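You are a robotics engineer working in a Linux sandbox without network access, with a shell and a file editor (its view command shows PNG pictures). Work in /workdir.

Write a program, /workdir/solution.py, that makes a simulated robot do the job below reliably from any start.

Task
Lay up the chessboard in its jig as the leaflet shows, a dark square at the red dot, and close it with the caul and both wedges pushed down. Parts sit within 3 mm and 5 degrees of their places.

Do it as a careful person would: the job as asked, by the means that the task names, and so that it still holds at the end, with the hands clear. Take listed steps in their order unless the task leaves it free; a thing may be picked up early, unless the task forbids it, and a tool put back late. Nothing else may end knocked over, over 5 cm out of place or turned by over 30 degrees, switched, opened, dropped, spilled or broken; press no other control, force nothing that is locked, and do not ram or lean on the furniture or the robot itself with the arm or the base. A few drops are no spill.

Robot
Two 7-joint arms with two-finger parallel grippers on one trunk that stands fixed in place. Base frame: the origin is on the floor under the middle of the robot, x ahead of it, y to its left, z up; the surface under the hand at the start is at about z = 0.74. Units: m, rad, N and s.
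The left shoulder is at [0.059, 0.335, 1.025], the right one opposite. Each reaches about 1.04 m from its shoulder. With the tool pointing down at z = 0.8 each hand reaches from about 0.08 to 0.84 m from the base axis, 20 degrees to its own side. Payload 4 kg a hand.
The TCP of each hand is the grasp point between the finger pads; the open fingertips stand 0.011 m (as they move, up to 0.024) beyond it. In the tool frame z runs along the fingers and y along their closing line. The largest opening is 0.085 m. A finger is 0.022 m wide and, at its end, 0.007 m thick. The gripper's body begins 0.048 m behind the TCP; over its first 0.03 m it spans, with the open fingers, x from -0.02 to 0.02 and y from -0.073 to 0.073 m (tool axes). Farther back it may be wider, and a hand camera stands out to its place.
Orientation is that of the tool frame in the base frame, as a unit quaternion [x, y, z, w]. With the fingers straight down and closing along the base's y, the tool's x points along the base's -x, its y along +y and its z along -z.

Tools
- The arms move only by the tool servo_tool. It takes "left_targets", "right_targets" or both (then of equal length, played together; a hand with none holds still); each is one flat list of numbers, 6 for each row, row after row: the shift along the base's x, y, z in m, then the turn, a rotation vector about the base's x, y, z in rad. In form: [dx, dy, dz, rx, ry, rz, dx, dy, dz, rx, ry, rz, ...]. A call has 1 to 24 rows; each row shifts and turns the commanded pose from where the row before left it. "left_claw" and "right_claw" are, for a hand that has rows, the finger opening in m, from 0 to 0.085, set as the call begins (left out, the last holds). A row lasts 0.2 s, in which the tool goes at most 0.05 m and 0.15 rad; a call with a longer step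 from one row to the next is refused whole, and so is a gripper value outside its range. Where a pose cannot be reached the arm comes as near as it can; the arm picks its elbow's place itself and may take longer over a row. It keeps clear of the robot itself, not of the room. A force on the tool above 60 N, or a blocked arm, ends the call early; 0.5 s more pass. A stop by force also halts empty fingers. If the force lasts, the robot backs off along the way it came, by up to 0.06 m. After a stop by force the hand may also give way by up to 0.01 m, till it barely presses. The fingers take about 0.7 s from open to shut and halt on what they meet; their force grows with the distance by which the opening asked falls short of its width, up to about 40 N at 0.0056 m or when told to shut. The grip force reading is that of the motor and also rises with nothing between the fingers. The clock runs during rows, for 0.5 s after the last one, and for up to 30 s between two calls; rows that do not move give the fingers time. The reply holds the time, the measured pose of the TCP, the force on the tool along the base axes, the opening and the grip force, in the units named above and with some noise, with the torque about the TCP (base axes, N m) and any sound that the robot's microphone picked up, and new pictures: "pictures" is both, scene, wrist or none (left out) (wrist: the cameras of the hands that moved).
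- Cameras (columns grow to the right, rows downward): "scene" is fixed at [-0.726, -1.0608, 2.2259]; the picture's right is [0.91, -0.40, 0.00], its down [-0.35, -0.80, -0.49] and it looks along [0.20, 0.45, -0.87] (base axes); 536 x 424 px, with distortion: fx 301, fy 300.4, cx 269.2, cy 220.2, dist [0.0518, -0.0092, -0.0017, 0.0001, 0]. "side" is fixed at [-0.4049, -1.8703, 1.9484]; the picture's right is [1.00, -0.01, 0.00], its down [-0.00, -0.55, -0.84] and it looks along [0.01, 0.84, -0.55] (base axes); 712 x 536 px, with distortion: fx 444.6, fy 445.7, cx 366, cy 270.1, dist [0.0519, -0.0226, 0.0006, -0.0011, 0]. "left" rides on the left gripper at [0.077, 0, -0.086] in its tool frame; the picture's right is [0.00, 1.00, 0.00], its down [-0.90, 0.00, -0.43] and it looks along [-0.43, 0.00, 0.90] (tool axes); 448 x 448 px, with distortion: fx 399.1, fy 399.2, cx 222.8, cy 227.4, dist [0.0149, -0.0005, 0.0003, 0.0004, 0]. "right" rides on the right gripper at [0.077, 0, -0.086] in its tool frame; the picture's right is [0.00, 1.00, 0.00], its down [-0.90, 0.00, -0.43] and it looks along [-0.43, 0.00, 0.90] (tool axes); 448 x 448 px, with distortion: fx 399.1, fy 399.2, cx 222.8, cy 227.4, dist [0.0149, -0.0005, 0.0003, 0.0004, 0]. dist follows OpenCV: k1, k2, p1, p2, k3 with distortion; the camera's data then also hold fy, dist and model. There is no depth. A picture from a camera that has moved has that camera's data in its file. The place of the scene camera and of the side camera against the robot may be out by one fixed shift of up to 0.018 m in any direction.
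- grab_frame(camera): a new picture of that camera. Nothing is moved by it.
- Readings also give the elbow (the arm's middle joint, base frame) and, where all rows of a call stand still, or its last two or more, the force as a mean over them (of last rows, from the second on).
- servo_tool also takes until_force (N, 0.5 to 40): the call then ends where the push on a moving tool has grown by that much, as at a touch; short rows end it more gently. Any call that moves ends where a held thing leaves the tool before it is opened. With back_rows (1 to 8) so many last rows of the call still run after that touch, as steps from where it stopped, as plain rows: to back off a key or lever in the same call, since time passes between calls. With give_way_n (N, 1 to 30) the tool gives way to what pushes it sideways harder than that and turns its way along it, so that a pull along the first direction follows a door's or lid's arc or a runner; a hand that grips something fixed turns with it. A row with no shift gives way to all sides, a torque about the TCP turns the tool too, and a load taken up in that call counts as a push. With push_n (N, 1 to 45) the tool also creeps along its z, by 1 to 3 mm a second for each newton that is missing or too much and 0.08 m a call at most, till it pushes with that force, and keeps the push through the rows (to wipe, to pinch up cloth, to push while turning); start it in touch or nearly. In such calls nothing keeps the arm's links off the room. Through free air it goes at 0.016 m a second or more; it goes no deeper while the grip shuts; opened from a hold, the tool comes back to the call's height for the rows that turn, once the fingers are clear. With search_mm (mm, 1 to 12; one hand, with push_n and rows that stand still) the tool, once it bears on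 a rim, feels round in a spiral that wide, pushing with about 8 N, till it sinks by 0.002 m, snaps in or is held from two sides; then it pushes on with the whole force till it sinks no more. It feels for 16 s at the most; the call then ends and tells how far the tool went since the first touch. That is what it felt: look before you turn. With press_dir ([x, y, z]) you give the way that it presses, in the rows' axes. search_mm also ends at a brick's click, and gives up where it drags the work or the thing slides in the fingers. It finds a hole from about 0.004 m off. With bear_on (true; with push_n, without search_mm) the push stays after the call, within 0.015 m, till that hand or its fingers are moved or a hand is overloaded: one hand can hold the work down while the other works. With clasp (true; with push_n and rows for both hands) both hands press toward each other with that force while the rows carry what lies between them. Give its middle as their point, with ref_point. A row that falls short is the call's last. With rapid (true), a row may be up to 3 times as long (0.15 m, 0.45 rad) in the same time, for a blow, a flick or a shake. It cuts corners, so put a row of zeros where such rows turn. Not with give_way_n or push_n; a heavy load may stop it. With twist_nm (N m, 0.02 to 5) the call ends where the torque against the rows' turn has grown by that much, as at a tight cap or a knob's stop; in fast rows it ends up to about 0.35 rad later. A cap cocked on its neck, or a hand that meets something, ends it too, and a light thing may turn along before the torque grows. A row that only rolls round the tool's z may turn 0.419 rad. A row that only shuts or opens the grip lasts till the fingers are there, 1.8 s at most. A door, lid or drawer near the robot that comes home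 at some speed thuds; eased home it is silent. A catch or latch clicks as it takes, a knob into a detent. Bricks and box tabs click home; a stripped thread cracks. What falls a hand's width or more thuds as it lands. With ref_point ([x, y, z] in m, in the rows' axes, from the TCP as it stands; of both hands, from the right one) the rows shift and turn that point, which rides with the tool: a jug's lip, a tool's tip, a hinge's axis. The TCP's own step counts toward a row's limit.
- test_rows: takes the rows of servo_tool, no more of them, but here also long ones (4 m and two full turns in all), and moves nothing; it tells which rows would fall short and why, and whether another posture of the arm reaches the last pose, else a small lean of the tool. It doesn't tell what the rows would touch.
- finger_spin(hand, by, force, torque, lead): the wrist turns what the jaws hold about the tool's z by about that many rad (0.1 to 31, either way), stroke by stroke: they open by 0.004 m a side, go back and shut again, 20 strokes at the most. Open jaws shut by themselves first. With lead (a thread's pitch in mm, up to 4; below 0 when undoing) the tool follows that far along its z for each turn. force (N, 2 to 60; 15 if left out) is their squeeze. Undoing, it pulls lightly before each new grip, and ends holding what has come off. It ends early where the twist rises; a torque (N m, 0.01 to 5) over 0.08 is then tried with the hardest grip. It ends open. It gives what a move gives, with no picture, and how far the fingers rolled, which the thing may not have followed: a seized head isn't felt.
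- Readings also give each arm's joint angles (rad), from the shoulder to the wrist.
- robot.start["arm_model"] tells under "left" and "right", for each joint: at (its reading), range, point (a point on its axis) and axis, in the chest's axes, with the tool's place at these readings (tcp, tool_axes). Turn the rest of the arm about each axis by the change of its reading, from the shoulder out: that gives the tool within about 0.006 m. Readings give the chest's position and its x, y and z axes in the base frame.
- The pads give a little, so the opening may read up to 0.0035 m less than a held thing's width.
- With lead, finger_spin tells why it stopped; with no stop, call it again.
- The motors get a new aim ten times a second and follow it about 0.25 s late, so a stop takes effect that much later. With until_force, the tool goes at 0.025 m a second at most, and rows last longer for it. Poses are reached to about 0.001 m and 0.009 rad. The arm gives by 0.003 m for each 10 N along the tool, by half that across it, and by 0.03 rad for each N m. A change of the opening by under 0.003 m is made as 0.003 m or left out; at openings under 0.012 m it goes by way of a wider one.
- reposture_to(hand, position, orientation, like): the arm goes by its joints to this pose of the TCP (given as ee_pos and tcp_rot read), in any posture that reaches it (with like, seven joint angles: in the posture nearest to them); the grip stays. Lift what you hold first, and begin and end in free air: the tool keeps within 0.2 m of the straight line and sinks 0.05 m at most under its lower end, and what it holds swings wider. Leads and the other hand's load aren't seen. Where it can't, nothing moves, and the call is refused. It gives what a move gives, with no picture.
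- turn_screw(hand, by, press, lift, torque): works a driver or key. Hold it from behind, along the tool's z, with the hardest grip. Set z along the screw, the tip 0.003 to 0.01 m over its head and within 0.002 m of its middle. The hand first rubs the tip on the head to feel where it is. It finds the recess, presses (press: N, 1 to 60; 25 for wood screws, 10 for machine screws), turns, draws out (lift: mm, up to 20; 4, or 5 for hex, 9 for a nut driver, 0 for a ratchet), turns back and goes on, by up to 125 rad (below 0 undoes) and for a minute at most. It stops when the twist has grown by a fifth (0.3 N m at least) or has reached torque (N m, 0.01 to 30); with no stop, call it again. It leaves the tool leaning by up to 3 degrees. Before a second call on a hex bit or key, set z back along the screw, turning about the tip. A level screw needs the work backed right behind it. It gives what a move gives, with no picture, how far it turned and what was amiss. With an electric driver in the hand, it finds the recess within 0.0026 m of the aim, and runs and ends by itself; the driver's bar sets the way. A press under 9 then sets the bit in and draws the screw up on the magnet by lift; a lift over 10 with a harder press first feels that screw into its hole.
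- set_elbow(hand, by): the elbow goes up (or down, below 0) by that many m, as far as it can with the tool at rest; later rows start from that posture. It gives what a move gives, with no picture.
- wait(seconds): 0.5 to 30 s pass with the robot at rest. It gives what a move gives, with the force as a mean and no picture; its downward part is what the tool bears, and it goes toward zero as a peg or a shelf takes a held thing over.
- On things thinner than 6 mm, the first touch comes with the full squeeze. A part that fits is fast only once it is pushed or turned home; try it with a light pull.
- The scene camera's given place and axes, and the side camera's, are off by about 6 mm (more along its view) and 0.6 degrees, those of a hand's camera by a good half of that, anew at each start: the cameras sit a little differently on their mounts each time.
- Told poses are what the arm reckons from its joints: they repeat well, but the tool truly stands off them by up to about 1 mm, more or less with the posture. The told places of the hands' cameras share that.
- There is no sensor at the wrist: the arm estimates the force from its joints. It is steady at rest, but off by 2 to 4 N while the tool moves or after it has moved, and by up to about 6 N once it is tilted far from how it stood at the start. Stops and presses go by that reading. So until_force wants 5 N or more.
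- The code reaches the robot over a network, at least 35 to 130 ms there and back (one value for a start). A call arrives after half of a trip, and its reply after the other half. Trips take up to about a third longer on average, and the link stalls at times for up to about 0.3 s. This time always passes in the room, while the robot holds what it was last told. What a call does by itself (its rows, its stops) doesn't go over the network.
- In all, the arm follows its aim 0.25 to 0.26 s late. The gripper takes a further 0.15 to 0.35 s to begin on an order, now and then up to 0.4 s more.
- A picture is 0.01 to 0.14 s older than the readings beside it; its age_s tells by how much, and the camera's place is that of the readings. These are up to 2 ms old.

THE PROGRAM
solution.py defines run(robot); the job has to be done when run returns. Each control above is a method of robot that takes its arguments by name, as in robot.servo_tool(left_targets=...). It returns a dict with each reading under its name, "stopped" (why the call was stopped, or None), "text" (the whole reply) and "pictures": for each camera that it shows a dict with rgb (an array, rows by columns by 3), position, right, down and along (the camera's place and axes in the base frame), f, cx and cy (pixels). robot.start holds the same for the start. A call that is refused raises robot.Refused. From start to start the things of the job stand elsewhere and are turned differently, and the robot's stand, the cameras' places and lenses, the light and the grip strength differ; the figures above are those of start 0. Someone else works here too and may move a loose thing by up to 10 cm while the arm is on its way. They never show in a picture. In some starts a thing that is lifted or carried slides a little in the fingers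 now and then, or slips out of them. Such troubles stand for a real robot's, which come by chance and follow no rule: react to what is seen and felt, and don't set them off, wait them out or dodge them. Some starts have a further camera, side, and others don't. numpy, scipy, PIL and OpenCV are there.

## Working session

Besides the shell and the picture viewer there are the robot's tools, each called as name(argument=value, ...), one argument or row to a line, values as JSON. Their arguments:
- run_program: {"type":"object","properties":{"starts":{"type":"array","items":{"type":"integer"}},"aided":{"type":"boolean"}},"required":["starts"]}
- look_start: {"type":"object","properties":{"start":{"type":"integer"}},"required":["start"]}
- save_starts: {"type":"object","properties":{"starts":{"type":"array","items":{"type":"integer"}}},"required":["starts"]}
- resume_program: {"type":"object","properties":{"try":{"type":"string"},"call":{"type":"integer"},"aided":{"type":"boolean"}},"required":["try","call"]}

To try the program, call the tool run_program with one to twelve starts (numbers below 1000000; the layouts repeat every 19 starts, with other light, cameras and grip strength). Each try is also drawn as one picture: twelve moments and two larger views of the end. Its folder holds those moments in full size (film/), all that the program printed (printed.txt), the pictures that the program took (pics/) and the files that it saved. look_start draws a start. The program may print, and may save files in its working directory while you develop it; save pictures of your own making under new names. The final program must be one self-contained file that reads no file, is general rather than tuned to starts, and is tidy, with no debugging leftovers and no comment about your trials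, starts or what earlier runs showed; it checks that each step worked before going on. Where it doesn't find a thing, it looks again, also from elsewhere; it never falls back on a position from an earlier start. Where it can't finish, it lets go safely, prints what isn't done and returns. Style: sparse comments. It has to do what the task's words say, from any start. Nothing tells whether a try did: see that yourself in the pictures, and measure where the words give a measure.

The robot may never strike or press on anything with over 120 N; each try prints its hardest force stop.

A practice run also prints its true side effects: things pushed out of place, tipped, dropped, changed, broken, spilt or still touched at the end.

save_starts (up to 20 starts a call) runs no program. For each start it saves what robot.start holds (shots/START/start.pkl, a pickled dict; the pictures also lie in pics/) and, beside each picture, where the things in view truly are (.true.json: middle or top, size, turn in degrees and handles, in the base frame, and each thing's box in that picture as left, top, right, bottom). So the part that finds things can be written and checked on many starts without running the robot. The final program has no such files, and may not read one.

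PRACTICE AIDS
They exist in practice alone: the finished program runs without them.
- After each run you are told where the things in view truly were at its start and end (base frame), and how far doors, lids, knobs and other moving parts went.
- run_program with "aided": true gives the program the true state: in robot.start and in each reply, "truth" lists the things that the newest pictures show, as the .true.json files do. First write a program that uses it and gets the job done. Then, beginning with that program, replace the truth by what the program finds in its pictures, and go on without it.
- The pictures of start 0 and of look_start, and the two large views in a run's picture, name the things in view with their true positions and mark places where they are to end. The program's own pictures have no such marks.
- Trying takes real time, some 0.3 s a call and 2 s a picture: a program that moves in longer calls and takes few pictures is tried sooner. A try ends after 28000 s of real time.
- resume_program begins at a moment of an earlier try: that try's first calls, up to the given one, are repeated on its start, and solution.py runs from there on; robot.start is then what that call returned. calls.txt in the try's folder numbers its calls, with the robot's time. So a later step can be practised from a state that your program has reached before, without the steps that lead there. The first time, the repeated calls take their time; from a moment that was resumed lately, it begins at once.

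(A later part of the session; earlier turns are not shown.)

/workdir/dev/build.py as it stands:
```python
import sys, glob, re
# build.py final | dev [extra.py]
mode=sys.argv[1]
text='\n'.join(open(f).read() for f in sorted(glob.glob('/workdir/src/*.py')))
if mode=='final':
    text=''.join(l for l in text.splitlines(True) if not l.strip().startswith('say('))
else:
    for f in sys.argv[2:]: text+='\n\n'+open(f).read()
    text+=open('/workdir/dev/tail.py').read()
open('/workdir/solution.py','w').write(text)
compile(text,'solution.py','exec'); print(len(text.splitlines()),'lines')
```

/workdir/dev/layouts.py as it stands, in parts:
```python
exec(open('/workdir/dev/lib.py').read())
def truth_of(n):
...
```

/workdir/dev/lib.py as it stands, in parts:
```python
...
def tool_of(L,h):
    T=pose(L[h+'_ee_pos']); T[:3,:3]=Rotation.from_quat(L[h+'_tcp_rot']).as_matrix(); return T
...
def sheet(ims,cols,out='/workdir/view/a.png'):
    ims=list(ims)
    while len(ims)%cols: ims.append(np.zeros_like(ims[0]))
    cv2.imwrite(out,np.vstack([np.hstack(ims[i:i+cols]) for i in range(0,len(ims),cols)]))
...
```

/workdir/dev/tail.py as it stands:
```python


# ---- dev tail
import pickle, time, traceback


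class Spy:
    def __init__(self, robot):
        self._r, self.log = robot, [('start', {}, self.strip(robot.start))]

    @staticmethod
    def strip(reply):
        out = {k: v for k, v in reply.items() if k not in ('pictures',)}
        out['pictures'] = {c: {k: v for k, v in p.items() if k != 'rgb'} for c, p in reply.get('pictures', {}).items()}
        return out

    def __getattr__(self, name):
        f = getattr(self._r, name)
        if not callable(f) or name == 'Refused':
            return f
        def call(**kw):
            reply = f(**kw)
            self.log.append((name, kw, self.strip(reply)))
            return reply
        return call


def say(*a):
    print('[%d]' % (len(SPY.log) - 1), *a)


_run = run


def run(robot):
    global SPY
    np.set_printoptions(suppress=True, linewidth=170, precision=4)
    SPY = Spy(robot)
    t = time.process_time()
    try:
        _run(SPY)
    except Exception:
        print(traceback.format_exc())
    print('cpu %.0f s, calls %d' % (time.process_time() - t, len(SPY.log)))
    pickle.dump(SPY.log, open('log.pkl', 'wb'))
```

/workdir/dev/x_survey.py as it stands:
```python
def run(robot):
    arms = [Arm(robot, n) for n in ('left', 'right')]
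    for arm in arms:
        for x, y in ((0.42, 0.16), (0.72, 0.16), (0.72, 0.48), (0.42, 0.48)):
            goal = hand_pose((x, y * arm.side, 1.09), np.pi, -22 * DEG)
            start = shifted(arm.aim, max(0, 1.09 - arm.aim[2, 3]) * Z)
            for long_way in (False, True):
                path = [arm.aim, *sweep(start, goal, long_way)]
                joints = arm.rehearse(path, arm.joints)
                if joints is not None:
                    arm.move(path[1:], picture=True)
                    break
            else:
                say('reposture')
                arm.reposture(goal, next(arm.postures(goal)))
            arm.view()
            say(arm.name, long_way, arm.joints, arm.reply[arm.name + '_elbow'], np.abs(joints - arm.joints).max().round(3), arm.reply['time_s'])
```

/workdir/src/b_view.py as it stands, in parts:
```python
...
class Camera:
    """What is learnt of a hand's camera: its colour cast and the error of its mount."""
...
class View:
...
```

View /workdir/view/a.png

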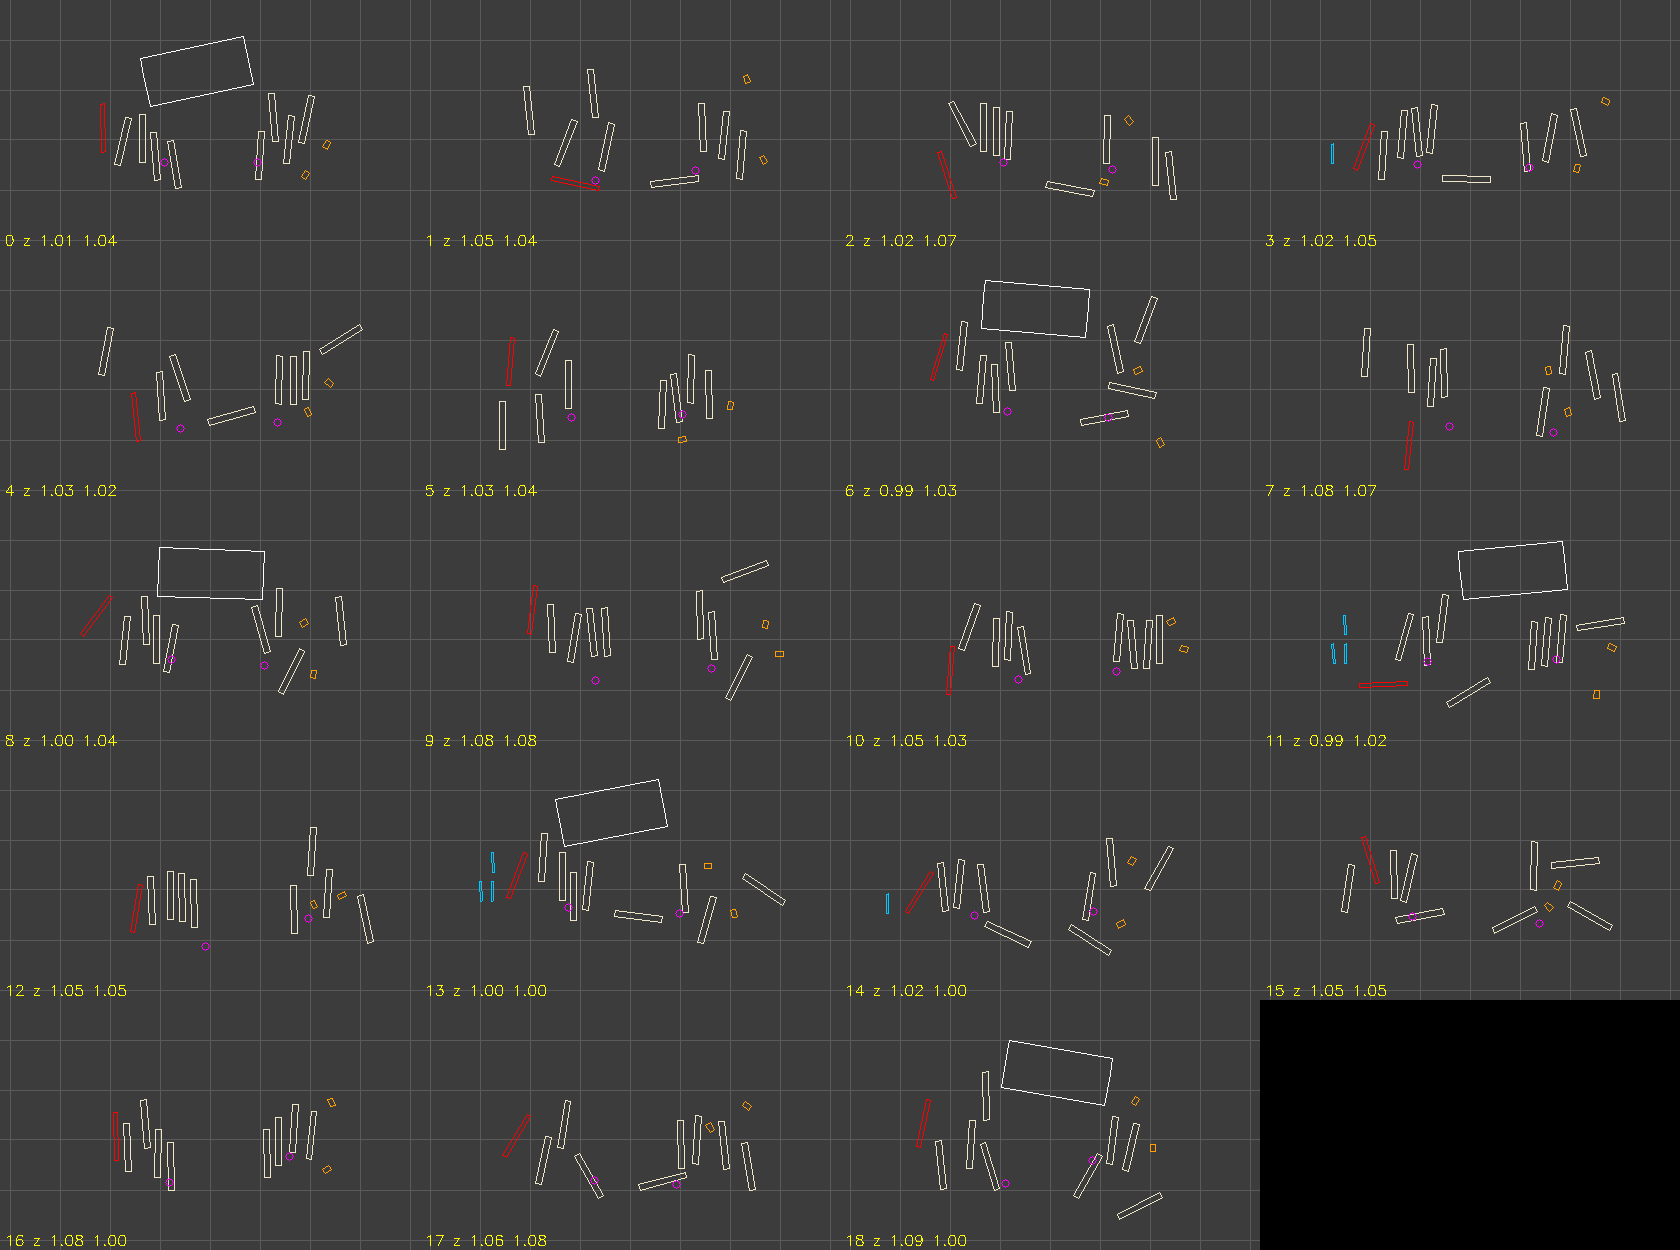

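```bash
cd /workdir; ls runs/006_start13/pics; cat runs/006_start13/calls.txt; python - <<'E'
import pickle
for i,(n,kw,r) in enumerate(pickle.load(open('runs/006_start13/log.pkl','rb'))): print(i,n,list(r['pictures']), r['text'][-200:].replace('\n',' | ') if i in (2,7) else '')
E
```

```text
000_left.json
000_left.png
000_right.json
000_right.png
000_scene.json
000_scene.png
000_side.json
000_side.png
003_left.json
003_left.png
004_left.json
004_left.png
005_left.json
005_left.png
007_left.json
007_left.png
010_right.json
010_right.png
011_right.json
011_right.png
012_right.json
012_right.png
014_right.json
014_right.png
1 5.5 s servo_tool
2 7.2 s servo_tool
3 10.0 s servo_tool
4 12.8 s servo_tool
5 15.4 s servo_tool
6 20.9 s servo_tool
7 22.6 s servo_tool
8 25.4 s servo_tool
9 28.1 s servo_tool
10 30.7 s servo_tool
0 start ['scene', 'right', 'left', 'side'] 
1 servo_tool [] 
2 servo_tool ['left'] ht_elbow: [0.264, -0.3831, 1.3889] | left joints allow a turn about the tool's z of: [3.665, -2.269] | chest position: [0.0, 0.0001, 1.0248] | chest axes: [[1.0, 0.0, 0.0], [0.0, 1.0, 0.0], [0.0, 0.0, 1.0]]
3 servo_tool ['left'] 
4 servo_tool ['left'] 
5 servo_tool ['left'] 
6 servo_tool [] 
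7 servo_tool ['right'] t_elbow: [0.0529, -0.3369, 1.446] | right joints allow a turn about the tool's z of: [2.269, -3.665] | chest position: [0.0, 0.0001, 1.0248] | chest axes: [[1.0, 0.0, 0.0], [0.0, 1.0, 0.0], [0.0, 0.0, 1.0]]
8 servo_tool ['right'] 
9 servo_tool ['right'] 
10 servo_tool ['right'] 
```

```bash
cd /workdir; cat >> dev/lib.py <<'E'
def load_run(run):
    if not os.path.isdir(run): run=sorted(glob.glob(f'/workdir/runs/{run}*'))[-1]
    log=pickle.load(open(run+'/log.pkl','rb'))
    files={c:sorted(glob.glob(f'{run}/pics/*_{c}.png')) for c in ('left','right','scene','side')}
    for n,kw,r in log:
        for c,p in r['pictures'].items():
            p['file']=files[c].pop(0)
    return log
def with_rgb(p): return dict(p,rgb=cv2.imread(p['file'])[...,::-1].copy())
def views_of(log,cams=None,first=0,last=10**6):
    cams=cams or {'left':Camera(),'right':Camera()}; out={}; readings=None
    for i,(n,kw,r) in enumerate(log):
        if 'left_ee_pos' in r: readings=r
        for h in cams:
            if h in r['pictures'] and first<=i<=last:
                v=View(with_rgb(r['pictures'][h]),cams[h],tool_of(readings,h),readings[h+'_width']); v.name=f'{i}{h[0]}'; v.arm=h; out[v.name]=v
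    return out,cams
E
cat > dev/pics.py <<'E'
exec(open('/workdir/dev/lib.py').read())
# pics.py run cols scale idx...
log=load_run(sys.argv[1]); ims=[]; sc=float(sys.argv[3])
want=[]
for a in sys.argv[4:]:
    want+=list(range(int(a.split('-')[0]),int(a.split('-')[-1])+1))
for i in want:
    if i>=len(log): continue
    for h in ('left','right'):
        p=log[i][2]['pictures'].get(h)
        if p:
            im=cv2.resize(cv2.imread(p['file']),None,fx=sc,fy=sc,interpolation=cv2.INTER_AREA if sc<1 else cv2.INTER_CUBIC)
            cv2.putText(im,f'{i}{h[0]}',(4,16),0,.55,(0,255,255),2); ims.append(im)
sheet(ims,int(sys.argv[2]))
E
python dev/pics.py 006 4 0.9 4 3 8 9 5 2 7 10
```

```text
(no output)
```

View /workdir/view/a.png

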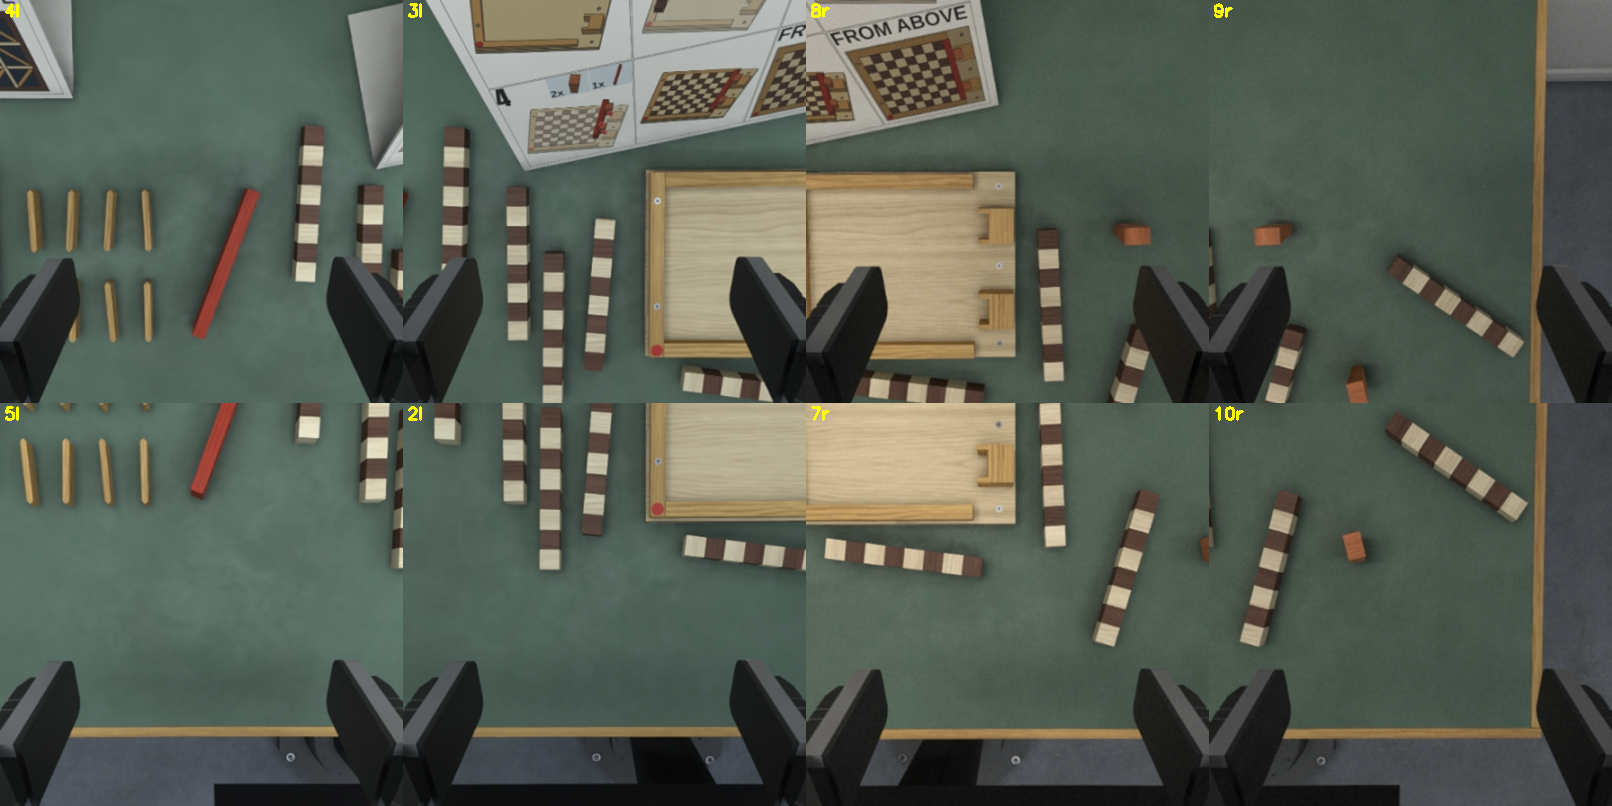

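```bash
cd /workdir; sed -i 's/((0.42, 0.16), (0.72, 0.16), (0.72, 0.48), (0.42, 0.48))/((0.48, 0.15), (0.75, 0.15), (0.75, 0.46), (0.48, 0.46))/; /say(arm.name, long_way/d' dev/x_survey.py; cat >> dev/x_survey.py <<'E'
    say(arms[0].joints, arms[1].joints)
E
python dev/build.py dev dev/x_survey.py
```

```text
602 lines
```

run_program(
  starts=[19,20,21,22,23,24,25,26,27,28],
  aided=true,
)

```text
start 19: the program ran to its end; ended at 30 s after 10 calls; force stops 0; side effects: none; picture: runs/007_start19/film.png
truly, at the start (base frame, m): checkered strip middle [0.503, 0.142, 0.749], turned -80.0 degrees; checkered strip middle [0.535, 0.218, 0.749], turned -85.0 degrees; checkered strip middle [0.606, 0.27, 0.749], turned 90.0 degrees; checkered strip middle [0.594, 0.348, 0.749], turned 77.0 degrees; checkered strip middle [0.539, -0.201, 0.749], turned 87.0 degrees; checkered strip middle [0.69, -0.255, 0.749], turned 95.0 degrees; checkered strip middle [0.601, -0.316, 0.749], turned -95.0 degrees; checkered strip middle [0.682, -0.387, 0.749], turned -102.0 degrees; red caul middle [0.648, 0.428, 0.755], turned -89.0 degrees; cherry wedge middle [0.461, -0.381, 0.761], turned 56.0 degrees; cherry wedge middle [0.581, -0.467, 0.761], turned -117.0 degrees
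truly, at the end (base frame, m): checkered strip middle [0.503, 0.142, 0.749], turned -80.0 degrees; checkered strip middle [0.535, 0.218, 0.749], turned -85.0 degrees; checkered strip middle [0.606, 0.27, 0.749], turned 90.0 degrees; checkered strip middle [0.594, 0.348, 0.749], turned 77.0 degrees; checkered strip middle [0.539, -0.201, 0.749], turned 87.0 degrees; checkered strip middle [0.69, -0.255, 0.749], turned 95.0 degrees; checkered strip middle [0.601, -0.316, 0.749], turned -95.0 degrees; checkered strip middle [0.682, -0.387, 0.749], turned -102.0 degrees; red caul middle [0.648, 0.428, 0.755], turned -89.0 degrees; cherry wedge middle [0.461, -0.381, 0.761], turned 56.0 degrees; cherry wedge middle [0.581, -0.467, 0.761], turned -117.0 degrees; pointed oak bar middle [0.545, 0.549, 0.749], turned 1.0 degrees; pointed oak bar middle [0.545, 0.596, 0.749], turned 5.0 degrees; pointed oak bar middle [0.545, 0.643, 0.749], turned -2.0 degrees; pointed oak bar middle [0.66, 0.549, 0.749], turned 3.0 degrees; pointed oak bar middle [0.66, 0.596, 0.749], turned -5.0 degrees
[10] [-0.59   0.058 -0.192  1.731 -0.162  0.997  0.464] [-0.841  0.077 -0.469  1.719 -0.122  0.997  0.431]
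cpu 1 s, calls 11

start 20: the program ran to its end; ended at 29 s after 10 calls; force stops 0; side effects: none; picture: runs/007_start20/film.png
truly, at the start (base frame, m): checkered strip middle [0.572, 0.094, 0.749], turned 78.0 degrees; checkered strip middle [0.786, 0.148, 0.749], turned -84.0 degrees; checkered strip middle [0.588, 0.257, 0.749], turned 69.0 degrees; checkered strip middle [0.718, 0.405, 0.749], turned 96.0 degrees; checkered strip middle [0.651, -0.29, 0.749], turned 92.0 degrees; checkered strip middle [0.435, -0.179, 0.749], turned -173.0 degrees; checkered strip middle [0.619, -0.376, 0.749], turned -95.0 degrees; checkered strip middle [0.54, -0.447, 0.749], turned -95.0 degrees; red caul middle [0.426, 0.217, 0.755], turned 168.0 degrees; cherry wedge middle [0.521, -0.534, 0.761], turned -60.0 degrees; cherry wedge middle [0.844, -0.467, 0.761], turned -69.0 degrees; pointed oak bar middle [0.545, 0.499, 0.749], turned 1.0 degrees
truly, at the end (base frame, m): checkered strip middle [0.572, 0.094, 0.749], turned 78.0 degrees; checkered strip middle [0.786, 0.148, 0.749], turned -84.0 degrees; checkered strip middle [0.588, 0.257, 0.749], turned 69.0 degrees; checkered strip middle [0.718, 0.405, 0.749], turned 96.0 degrees; checkered strip middle [0.651, -0.29, 0.749], turned 92.0 degrees; checkered strip middle [0.435, -0.179, 0.749], turned -173.0 degrees; checkered strip middle [0.619, -0.376, 0.749], turned -95.0 degrees; checkered strip middle [0.54, -0.447, 0.749], turned -95.0 degrees; red caul middle [0.426, 0.217, 0.755], turned 168.0 degrees; cherry wedge middle [0.521, -0.534, 0.761], turned -60.0 degrees; cherry wedge middle [0.844, -0.467, 0.761], turned -69.0 degrees; pointed oak bar middle [0.545, 0.499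, 0.749], turned 1.0 degrees; pointed oak bar middle [0.545, 0.546, 0.749], turned 5.0 degrees; pointed oak bar middle [0.545, 0.593, 0.749], turned -2.0 degrees; pointed oak bar middle [0.66, 0.499, 0.749], turned 3.0 degrees; pointed oak bar middle [0.545, 0.64, 0.749], turned 5.0 degrees
[10] [-0.724  0.072 -0.335  1.723 -0.147  0.998  0.452] [-1.065  0.096 -0.712  1.717 -0.087  0.991  0.401]
cpu 1 s, calls 11

start 21: the program ran to its end; ended at 29 s after 10 calls; force stops 0; side effects: none; picture: runs/007_start21/film.png
truly, at the start (base frame, m): checkered strip middle [0.618, 0.167, 0.749], turned -92.0 degrees; checkered strip middle [0.635, 0.214, 0.749], turned -90.0 degrees; checkered strip middle [0.652, 0.265, 0.749], turned 90.0 degrees; checkered strip middle [0.665, 0.351, 0.749], turned -62.0 degrees; checkered strip middle [0.603, -0.228, 0.749], turned 88.0 degrees; checkered strip middle [0.403, -0.08, 0.749], turned -11.0 degrees; checkered strip middle [0.457, -0.484, 0.749], turned 95.0 degrees; checkered strip middle [0.516, -0.42, 0.749], turned 90.0 degrees; red caul middle [0.46, 0.412, 0.755], turned 109.0 degrees; cherry wedge middle [0.432, -0.216, 0.761], turned 165.0 degrees; cherry wedge middle [0.678, -0.316, 0.761], turned -52.0 degrees
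truly, at the end (base frame, m): checkered strip middle [0.618, 0.167, 0.749], turned -92.0 degrees; checkered strip middle [0.635, 0.214, 0.749], turned -90.0 degrees; checkered strip middle [0.652, 0.265, 0.749], turned 90.0 degrees; checkered strip middle [0.665, 0.351, 0.749], turned -62.0 degrees; checkered strip middle [0.603, -0.228, 0.749], turned 88.0 degrees; checkered strip middle [0.403, -0.08, 0.749], turned -11.0 degrees; checkered strip middle [0.457, -0.484, 0.749], turned 95.0 degrees; checkered strip middle [0.516, -0.42, 0.749], turned 90.0 degrees; red caul middle [0.46, 0.412, 0.755], turned 109.0 degrees; cherry wedge middle [0.432, -0.216, 0.761], turned 165.0 degrees; cherry wedge middle [0.678, -0.316, 0.761], turned -52.0 degrees; pointed oak bar middle [0.545, 0.549, 0.749], turned 1.0 degrees; pointed oak bar middle [0.545, 0.596, 0.749], turned 5.0 degrees; pointed oak bar middle [0.545, 0.643, 0.749], turned -2.0 degrees; pointed oak bar middle [0.66, 0.549, 0.749], turned 3.0 degrees; pointed oak bar middle [0.66, 0.596, 0.749], turned -5.0 degrees
[10] [-0.55   0.063 -0.152  1.728 -0.166  1.004  0.468] [-0.791  0.07  -0.414  1.726 -0.134  0.993  0.435]
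cpu 1 s, calls 11

start 22: the program ran to its end; ended at 30 s after 10 calls; force stops 0; side effects: none; picture: runs/007_start22/film.png
truly, at the start (base frame, m): checkered strip middle [0.644, 0.151, 0.749], turned -96.0 degrees; checkered strip middle [0.632, 0.211, 0.749], turned -84.0 degrees; checkered strip middle [0.622, 0.269, 0.749], turned 85.0 degrees; checkered strip middle [0.538, 0.347, 0.749], turned -93.0 degrees; checkered strip middle [0.572, -0.222, 0.749], turned 94.0 degrees; checkered strip middle [0.445, 0.015, 0.749], turned 179.0 degrees; checkered strip middle [0.608, -0.321, 0.749], turned -101.0 degrees; checkered strip middle [0.63, -0.435, 0.749], turned -78.0 degrees; red caul middle [0.571, 0.423, 0.755], turned -111.0 degrees; cherry wedge middle [0.487, -0.428, 0.761], turned -101.0 degrees; cherry wedge middle [0.753, -0.542, 0.761], turned -24.0 degrees; leaflet middle [0.877, -0.029, 0.873], turned -90.0 degrees
truly, at the end (base frame, m): checkered strip middle [0.644, 0.151, 0.749], turned -96.0 degrees; checkered strip middle [0.632, 0.211, 0.749], turned -84.0 degrees; checkered strip middle [0.622, 0.269, 0.749], turned 85.0 degrees; checkered strip middle [0.538, 0.347, 0.749], turned -93.0 degrees; checkered strip middle [0.572, -0.222, 0.749], turned 94.0 degrees; checkered strip middle [0.445, 0.015, 0.749], turned 179.0 degrees; checkered strip middle [0.608, -0.321, 0.749], turned -101.0 degrees; checkered strip middle [0.63, -0.435, 0.749], turned -78.0 degrees; red caul middle [0.571, 0.423, 0.755], turned -111.0 degrees; cherry wedge middle [0.487, -0.428, 0.761], turned -101.0 degrees; cherry wedge middle [0.753, -0.542, 0.761], turned -24.0 degrees; pointed oak bar middle [0.545, 0.549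, 0.749], turned 1.0 degrees; pointed oak bar middle [0.545, 0.596, 0.749], turned 5.0 degrees; pointed oak bar middle [0.545, 0.643, 0.749], turned -2.0 degrees; pointed oak bar middle [0.66, 0.549, 0.749], turned 3.0 degrees; pointed oak bar middle [0.66, 0.596, 0.749], turned -5.0 degrees
[10] [-0.529  0.059 -0.122  1.731 -0.171  1.004  0.478] [-0.792  0.079 -0.414  1.717 -0.131  0.998  0.44 ]
cpu 1 s, calls 11

start 23: the program ran to its end; ended at 30 s after 10 calls; force stops 0; side effects: none; picture: runs/007_start23/film.png
truly, at the start (base frame, m): checkered strip middle [0.496, -0.085, 0.749], turned -164.0 degrees; checkered strip middle [0.649, 0.12, 0.749], turned -71.0 degrees; checkered strip middle [0.576, 0.196, 0.749], turned 93.0 degrees; checkered strip middle [0.754, 0.416, 0.749], turned 79.0 degrees; checkered strip middle [0.64, -0.276, 0.749], turned -91.0 degrees; checkered strip middle [0.64, -0.335, 0.749], turned 90.0 degrees; checkered strip middle [0.659, -0.383, 0.749], turned -91.0 degrees; checkered strip middle [0.802, -0.524, 0.749], turned -148.0 degrees; red caul middle [0.492, 0.296, 0.755], turned 96.0 degrees; cherry wedge middle [0.512, -0.392, 0.761], turned 115.0 degrees; cherry wedge middle [0.628, -0.477, 0.761], turned 139.0 degrees
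truly, at the end (base frame, m): checkered strip middle [0.496, -0.085, 0.749], turned -164.0 degrees; checkered strip middle [0.649, 0.12, 0.749], turned -71.0 degrees; checkered strip middle [0.576, 0.196, 0.749], turned 93.0 degrees; checkered strip middle [0.754, 0.416, 0.749], turned 79.0 degrees; checkered strip middle [0.64, -0.276, 0.749], turned -91.0 degrees; checkered strip middle [0.64, -0.335, 0.749], turned 90.0 degrees; checkered strip middle [0.659, -0.383, 0.749], turned -91.0 degrees; checkered strip middle [0.802, -0.524, 0.749], turned -148.0 degrees; red caul middle [0.492, 0.296, 0.755], turned 96.0 degrees; cherry wedge middle [0.512, -0.392, 0.761], turned 115.0 degrees; cherry wedge middle [0.628, -0.477, 0.761], turned 139.0 degrees; pointed oak bar middle [0.595, 0.499, 0.749], turned 1.0 degrees; pointed oak bar middle [0.595, 0.546, 0.749], turned 5.0 degrees; pointed oak bar middle [0.595, 0.593, 0.749], turned -2.0 degrees; pointed oak bar middle [0.595, 0.64, 0.749], turned 5.0 degrees; pointed oak bar middle [0.71, 0.499, 0.749], turned 3.0 degrees
[10] [-0.34   0.054  0.073  1.735 -0.188  1.005  0.487] [-1.18   0.11  -0.848  1.714 -0.054  0.991  0.372]
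cpu 0 s, calls 11

start 24: the program ran to its end; ended at 30 s after 10 calls; force stops 0; side effects: none; picture: runs/007_start24/film.png
truly, at the start (base frame, m): checkered strip middle [0.623, 0.248, 0.749], turned -90.0 degrees; checkered strip middle [0.458, 0.51, 0.749], turned -91.0 degrees; checkered strip middle [0.486, 0.359, 0.749], turned -87.0 degrees; checkered strip middle [0.749, 0.332, 0.749], turned -112.0 degrees; checkered strip middle [0.541, -0.129, 0.749], turned 88.0 degrees; checkered strip middle [0.568, -0.186, 0.749], turned 98.0 degrees; checkered strip middle [0.644, -0.245, 0.749], turned 89.0 degrees; checkered strip middle [0.583, -0.316, 0.749], turned -88.0 degrees; red caul middle [0.713, 0.479, 0.755], turned -95.0 degrees; cherry wedge middle [0.403, -0.209, 0.761], turned 5.0 degrees; cherry wedge middle [0.537, -0.402, 0.761], turned 84.0 degrees; leaflet middle [0.909, -0.038, 0.873], turned -91.0 degrees
truly, at the end (base frame, m): checkered strip middle [0.623, 0.248, 0.749], turned -90.0 degrees; checkered strip middle [0.458, 0.51, 0.749], turned -91.0 degrees; checkered strip middle [0.486, 0.359, 0.749], turned -87.0 degrees; checkered strip middle [0.749, 0.332, 0.749], turned -112.0 degrees; checkered strip middle [0.541, -0.129, 0.749], turned 88.0 degrees; checkered strip middle [0.568, -0.186, 0.749], turned 98.0 degrees; checkered strip middle [0.644, -0.245, 0.749], turned 89.0 degrees; checkered strip middle [0.583, -0.316, 0.749], turned -88.0 degrees; red caul middle [0.713, 0.479, 0.755], turned -95.0 degrees; cherry wedge middle [0.403, -0.209, 0.761], turned 5.0 degrees; cherry wedge middle [0.537, -0.402, 0.761], turned 84.0 degrees; pointed oak bar middle [0.545, 0.649, 0.749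], turned 1.0 degrees; pointed oak bar middle [0.545, 0.696, 0.749], turned 5.0 degrees; pointed oak bar middle [0.66, 0.649, 0.749], turned 3.0 degrees; pointed oak bar middle [0.545, 0.743, 0.749], turned -2.0 degrees
[10] [-0.869  0.073 -0.494  1.723 -0.126  0.997  0.433] [-0.688  0.066 -0.295  1.726 -0.154  1.002  0.457]
cpu 1 s, calls 11

start 25: the program ran to its end; ended at 29 s after 10 calls; force stops 0; side effects: none; picture: runs/007_start25/film.png
truly, at the start (base frame, m): checkered strip middle [0.694, 0.158, 0.749], turned -85.0 degrees; checkered strip middle [0.605, 0.217, 0.749], turned -88.0 degrees; checkered strip middle [0.642, 0.273, 0.749], turned 85.0 degrees; checkered strip middle [0.776, 0.351, 0.749], turned -96.0 degrees; checkered strip middle [0.487, -0.218, 0.749], turned -169.0 degrees; checkered strip middle [0.764, -0.262, 0.749], turned -79.0 degrees; checkered strip middle [0.598, -0.329, 0.749], turned -13.0 degrees; checkered strip middle [0.879, -0.384, 0.749], turned -111.0 degrees; red caul middle [0.732, 0.444, 0.755], turned 73.0 degrees; cherry wedge middle [0.39, -0.441, 0.761], turned 117.0 degrees; cherry wedge middle [0.678, -0.352, 0.761], turned -164.0 degrees; pointed oak bar middle [0.595, 0.549, 0.749], turned 1.0 degrees
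truly, at the end (base frame, m): checkered strip middle [0.694, 0.158, 0.749], turned -85.0 degrees; checkered strip middle [0.605, 0.217, 0.749], turned -88.0 degrees; checkered strip middle [0.642, 0.273, 0.749], turned 85.0 degrees; checkered strip middle [0.776, 0.351, 0.749], turned -96.0 degrees; checkered strip middle [0.487, -0.218, 0.749], turned -169.0 degrees; checkered strip middle [0.764, -0.262, 0.749], turned -79.0 degrees; checkered strip middle [0.598, -0.329, 0.749], turned -13.0 degrees; checkered strip middle [0.879, -0.384, 0.749], turned -111.0 degrees; red caul middle [0.732, 0.444, 0.755], turned 73.0 degrees; cherry wedge middle [0.39, -0.441, 0.761], turned 117.0 degrees; cherry wedge middle [0.678, -0.352, 0.761], turned -164.0 degrees; pointed oak bar middle [0.595, 0.549, 0.749], turned 1.0 degrees; pointed oak bar middle [0.595, 0.596, 0.749], turned 5.0 degrees; pointed oak bar middle [0.595, 0.643, 0.749], turned -2.0 degrees; pointed oak bar middle [0.71, 0.549, 0.749], turned 3.0 degrees; pointed oak bar middle [0.595, 0.69, 0.749], turned 5.0 degrees
[10] [-0.463  0.054 -0.059  1.735 -0.171  1.     0.469] [-1.274  0.129 -0.969  1.712 -0.017  0.99   0.337]
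cpu 1 s, calls 11

start 26: the program ran to its end; ended at 30 s after 10 calls; force stops 0; side effects: none; picture: runs/007_start26/film.png
truly, at the start (base frame, m): checkered strip middle [0.668, 0.105, 0.749], turned 91.0 degrees; checkered strip middle [0.63, 0.153, 0.749], turned -93.0 degrees; checkered strip middle [0.685, 0.236, 0.749], turned 92.0 degrees; checkered strip middle [0.75, 0.415, 0.749], turned -94.0 degrees; checkered strip middle [0.512, -0.291, 0.749], turned 82.0 degrees; checkered strip middle [0.76, -0.378, 0.749], turned -94.0 degrees; checkered strip middle [0.571, -0.595, 0.749], turned -81.0 degrees; checkered strip middle [0.66, -0.492, 0.749], turned -79.0 degrees; red caul middle [0.377, 0.244, 0.755], turned -95.0 degrees; cherry wedge middle [0.512, -0.393, 0.761], turned -75.0 degrees; cherry wedge middle [0.678, -0.315, 0.761], turned 97.0 degrees
truly, at the end (base frame, m): checkered strip middle [0.668, 0.105, 0.749], turned 91.0 degrees; checkered strip middle [0.63, 0.153, 0.749], turned -93.0 degrees; checkered strip middle [0.685, 0.236, 0.749], turned 92.0 degrees; checkered strip middle [0.75, 0.415, 0.749], turned -94.0 degrees; checkered strip middle [0.512, -0.291, 0.749], turned 82.0 degrees; checkered strip middle [0.76, -0.378, 0.749], turned -94.0 degrees; checkered strip middle [0.571, -0.595, 0.749], turned -81.0 degrees; checkered strip middle [0.66, -0.492, 0.749], turned -79.0 degrees; red caul middle [0.377, 0.244, 0.755], turned -95.0 degrees; cherry wedge middle [0.512, -0.393, 0.761], turned -75.0 degrees; cherry wedge middle [0.678, -0.315, 0.761], turned 97.0 degrees; pointed oak bar middle [0.545, 0.499, 0.749], turned 1.0 degrees; pointed oak bar middle [0.545, 0.546, 0.749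], turned 5.0 degrees; pointed oak bar middle [0.545, 0.593, 0.749], turned -2.0 degrees; pointed oak bar middle [0.66, 0.499, 0.749], turned 3.0 degrees; pointed oak bar middle [0.545, 0.64, 0.749], turned 5.0 degrees
[10] [-0.443  0.058 -0.04   1.731 -0.176  1.004  0.476] [-1.122  0.101 -0.782  1.716 -0.072  0.993  0.382]
cpu 1 s, calls 11

start 27: the program ran to its end; ended at 29 s after 10 calls; force stops 0; side effects: none; picture: runs/007_start27/film.png
truly, at the start (base frame, m): checkered strip middle [0.566, 0.156, 0.749], turned 80.0 degrees; checkered strip middle [0.602, 0.213, 0.749], turned -90.0 degrees; checkered strip middle [0.677, 0.258, 0.749], turned 92.0 degrees; checkered strip middle [0.598, 0.339, 0.749], turned -96.0 degrees; checkered strip middle [0.643, -0.205, 0.749], turned -74.0 degrees; checkered strip middle [0.709, -0.275, 0.749], turned -91.0 degrees; checkered strip middle [0.474, -0.325, 0.749], turned -116.0 degrees; checkered strip middle [0.676, -0.524, 0.749], turned -83.0 degrees; red caul middle [0.697, 0.454, 0.755], turned 53.0 degrees; cherry wedge middle [0.463, -0.414, 0.761], turned -94.0 degrees; cherry wedge middle [0.668, -0.376, 0.761], turned -147.0 degrees
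truly, at the end (base frame, m): checkered strip middle [0.566, 0.156, 0.749], turned 80.0 degrees; checkered strip middle [0.602, 0.213, 0.749], turned -90.0 degrees; checkered strip middle [0.677, 0.258, 0.749], turned 92.0 degrees; checkered strip middle [0.598, 0.339, 0.749], turned -96.0 degrees; checkered strip middle [0.643, -0.205, 0.749], turned -74.0 degrees; checkered strip middle [0.709, -0.275, 0.749], turned -91.0 degrees; checkered strip middle [0.474, -0.325, 0.749], turned -116.0 degrees; checkered strip middle [0.676, -0.524, 0.749], turned -83.0 degrees; red caul middle [0.697, 0.454, 0.755], turned 53.0 degrees; cherry wedge middle [0.463, -0.414, 0.761], turned -94.0 degrees; cherry wedge middle [0.668, -0.376, 0.761], turned -147.0 degrees; pointed oak bar middle [0.545, 0.549, 0.749], turned 1.0 degrees; pointed oak bar middle [0.545, 0.596, 0.749], turned 5.0 degrees; pointed oak bar middle [0.545, 0.643, 0.749], turned -2.0 degrees; pointed oak bar middle [0.66, 0.549, 0.749], turned 3.0 degrees; pointed oak bar middle [0.66, 0.596, 0.749], turned -5.0 degrees
[10] [-0.559  0.065 -0.161  1.726 -0.164  1.     0.468] [-0.62   0.063 -0.22   1.728 -0.162  1.     0.466]
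cpu 1 s, calls 11

start 28: the program ran to its end; ended at 29 s after 10 calls; force stops 0; side effects: none; picture: runs/007_start28/film.png
truly, at the start (base frame, m): checkered strip middle [0.632, 0.095, 0.749], turned -86.0 degrees; checkered strip middle [0.631, 0.152, 0.749], turned 96.0 degrees; checkered strip middle [0.608, 0.221, 0.749], turned 80.0 degrees; checkered strip middle [0.647, 0.314, 0.749], turned -88.0 degrees; checkered strip middle [0.7, -0.281, 0.749], turned 91.0 degrees; checkered strip middle [0.617, -0.332, 0.749], turned 94.0 degrees; checkered strip middle [0.45, -0.436, 0.749], turned 63.0 degrees; checkered strip middle [0.874, -0.46, 0.749], turned 21.0 degrees; red caul middle [0.72, 0.39, 0.755], turned 82.0 degrees; cherry wedge middle [0.545, -0.598, 0.761], turned 1.0 degrees; cherry wedge middle [0.663, -0.541, 0.761], turned 79.0 degrees
truly, at the end (base frame, m): checkered strip middle [0.632, 0.095, 0.749], turned -86.0 degrees; checkered strip middle [0.631, 0.152, 0.749], turned 96.0 degrees; checkered strip middle [0.608, 0.221, 0.749], turned 80.0 degrees; checkered strip middle [0.647, 0.314, 0.749], turned -88.0 degrees; checkered strip middle [0.7, -0.281, 0.749], turned 91.0 degrees; checkered strip middle [0.617, -0.332, 0.749], turned 94.0 degrees; checkered strip middle [0.45, -0.436, 0.749], turned 63.0 degrees; checkered strip middle [0.874, -0.46, 0.749], turned 21.0 degrees; red caul middle [0.72, 0.39, 0.755], turned 82.0 degrees; cherry wedge middle [0.545, -0.598, 0.761], turned 1.0 degrees; cherry wedge middle [0.663, -0.541, 0.761], turned 79.0 degrees; pointed oak bar middle [0.595, 0.499, 0.749], turned 1.0 degrees; pointed oak bar middle [0.595, 0.546, 0.749], turned 5.0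 degrees; pointed oak bar middle [0.595, 0.593, 0.749], turned -2.0 degrees; pointed oak bar middle [0.595, 0.64, 0.749], turned 5.0 degrees; pointed oak bar middle [0.71, 0.499, 0.749], turned 3.0 degrees
[10] [-0.552  0.065 -0.152  1.726 -0.166  1.004  0.469] [-0.129  0.049  0.295  1.742 -0.201  1.004  0.499]
cpu 1 s, calls 11
```

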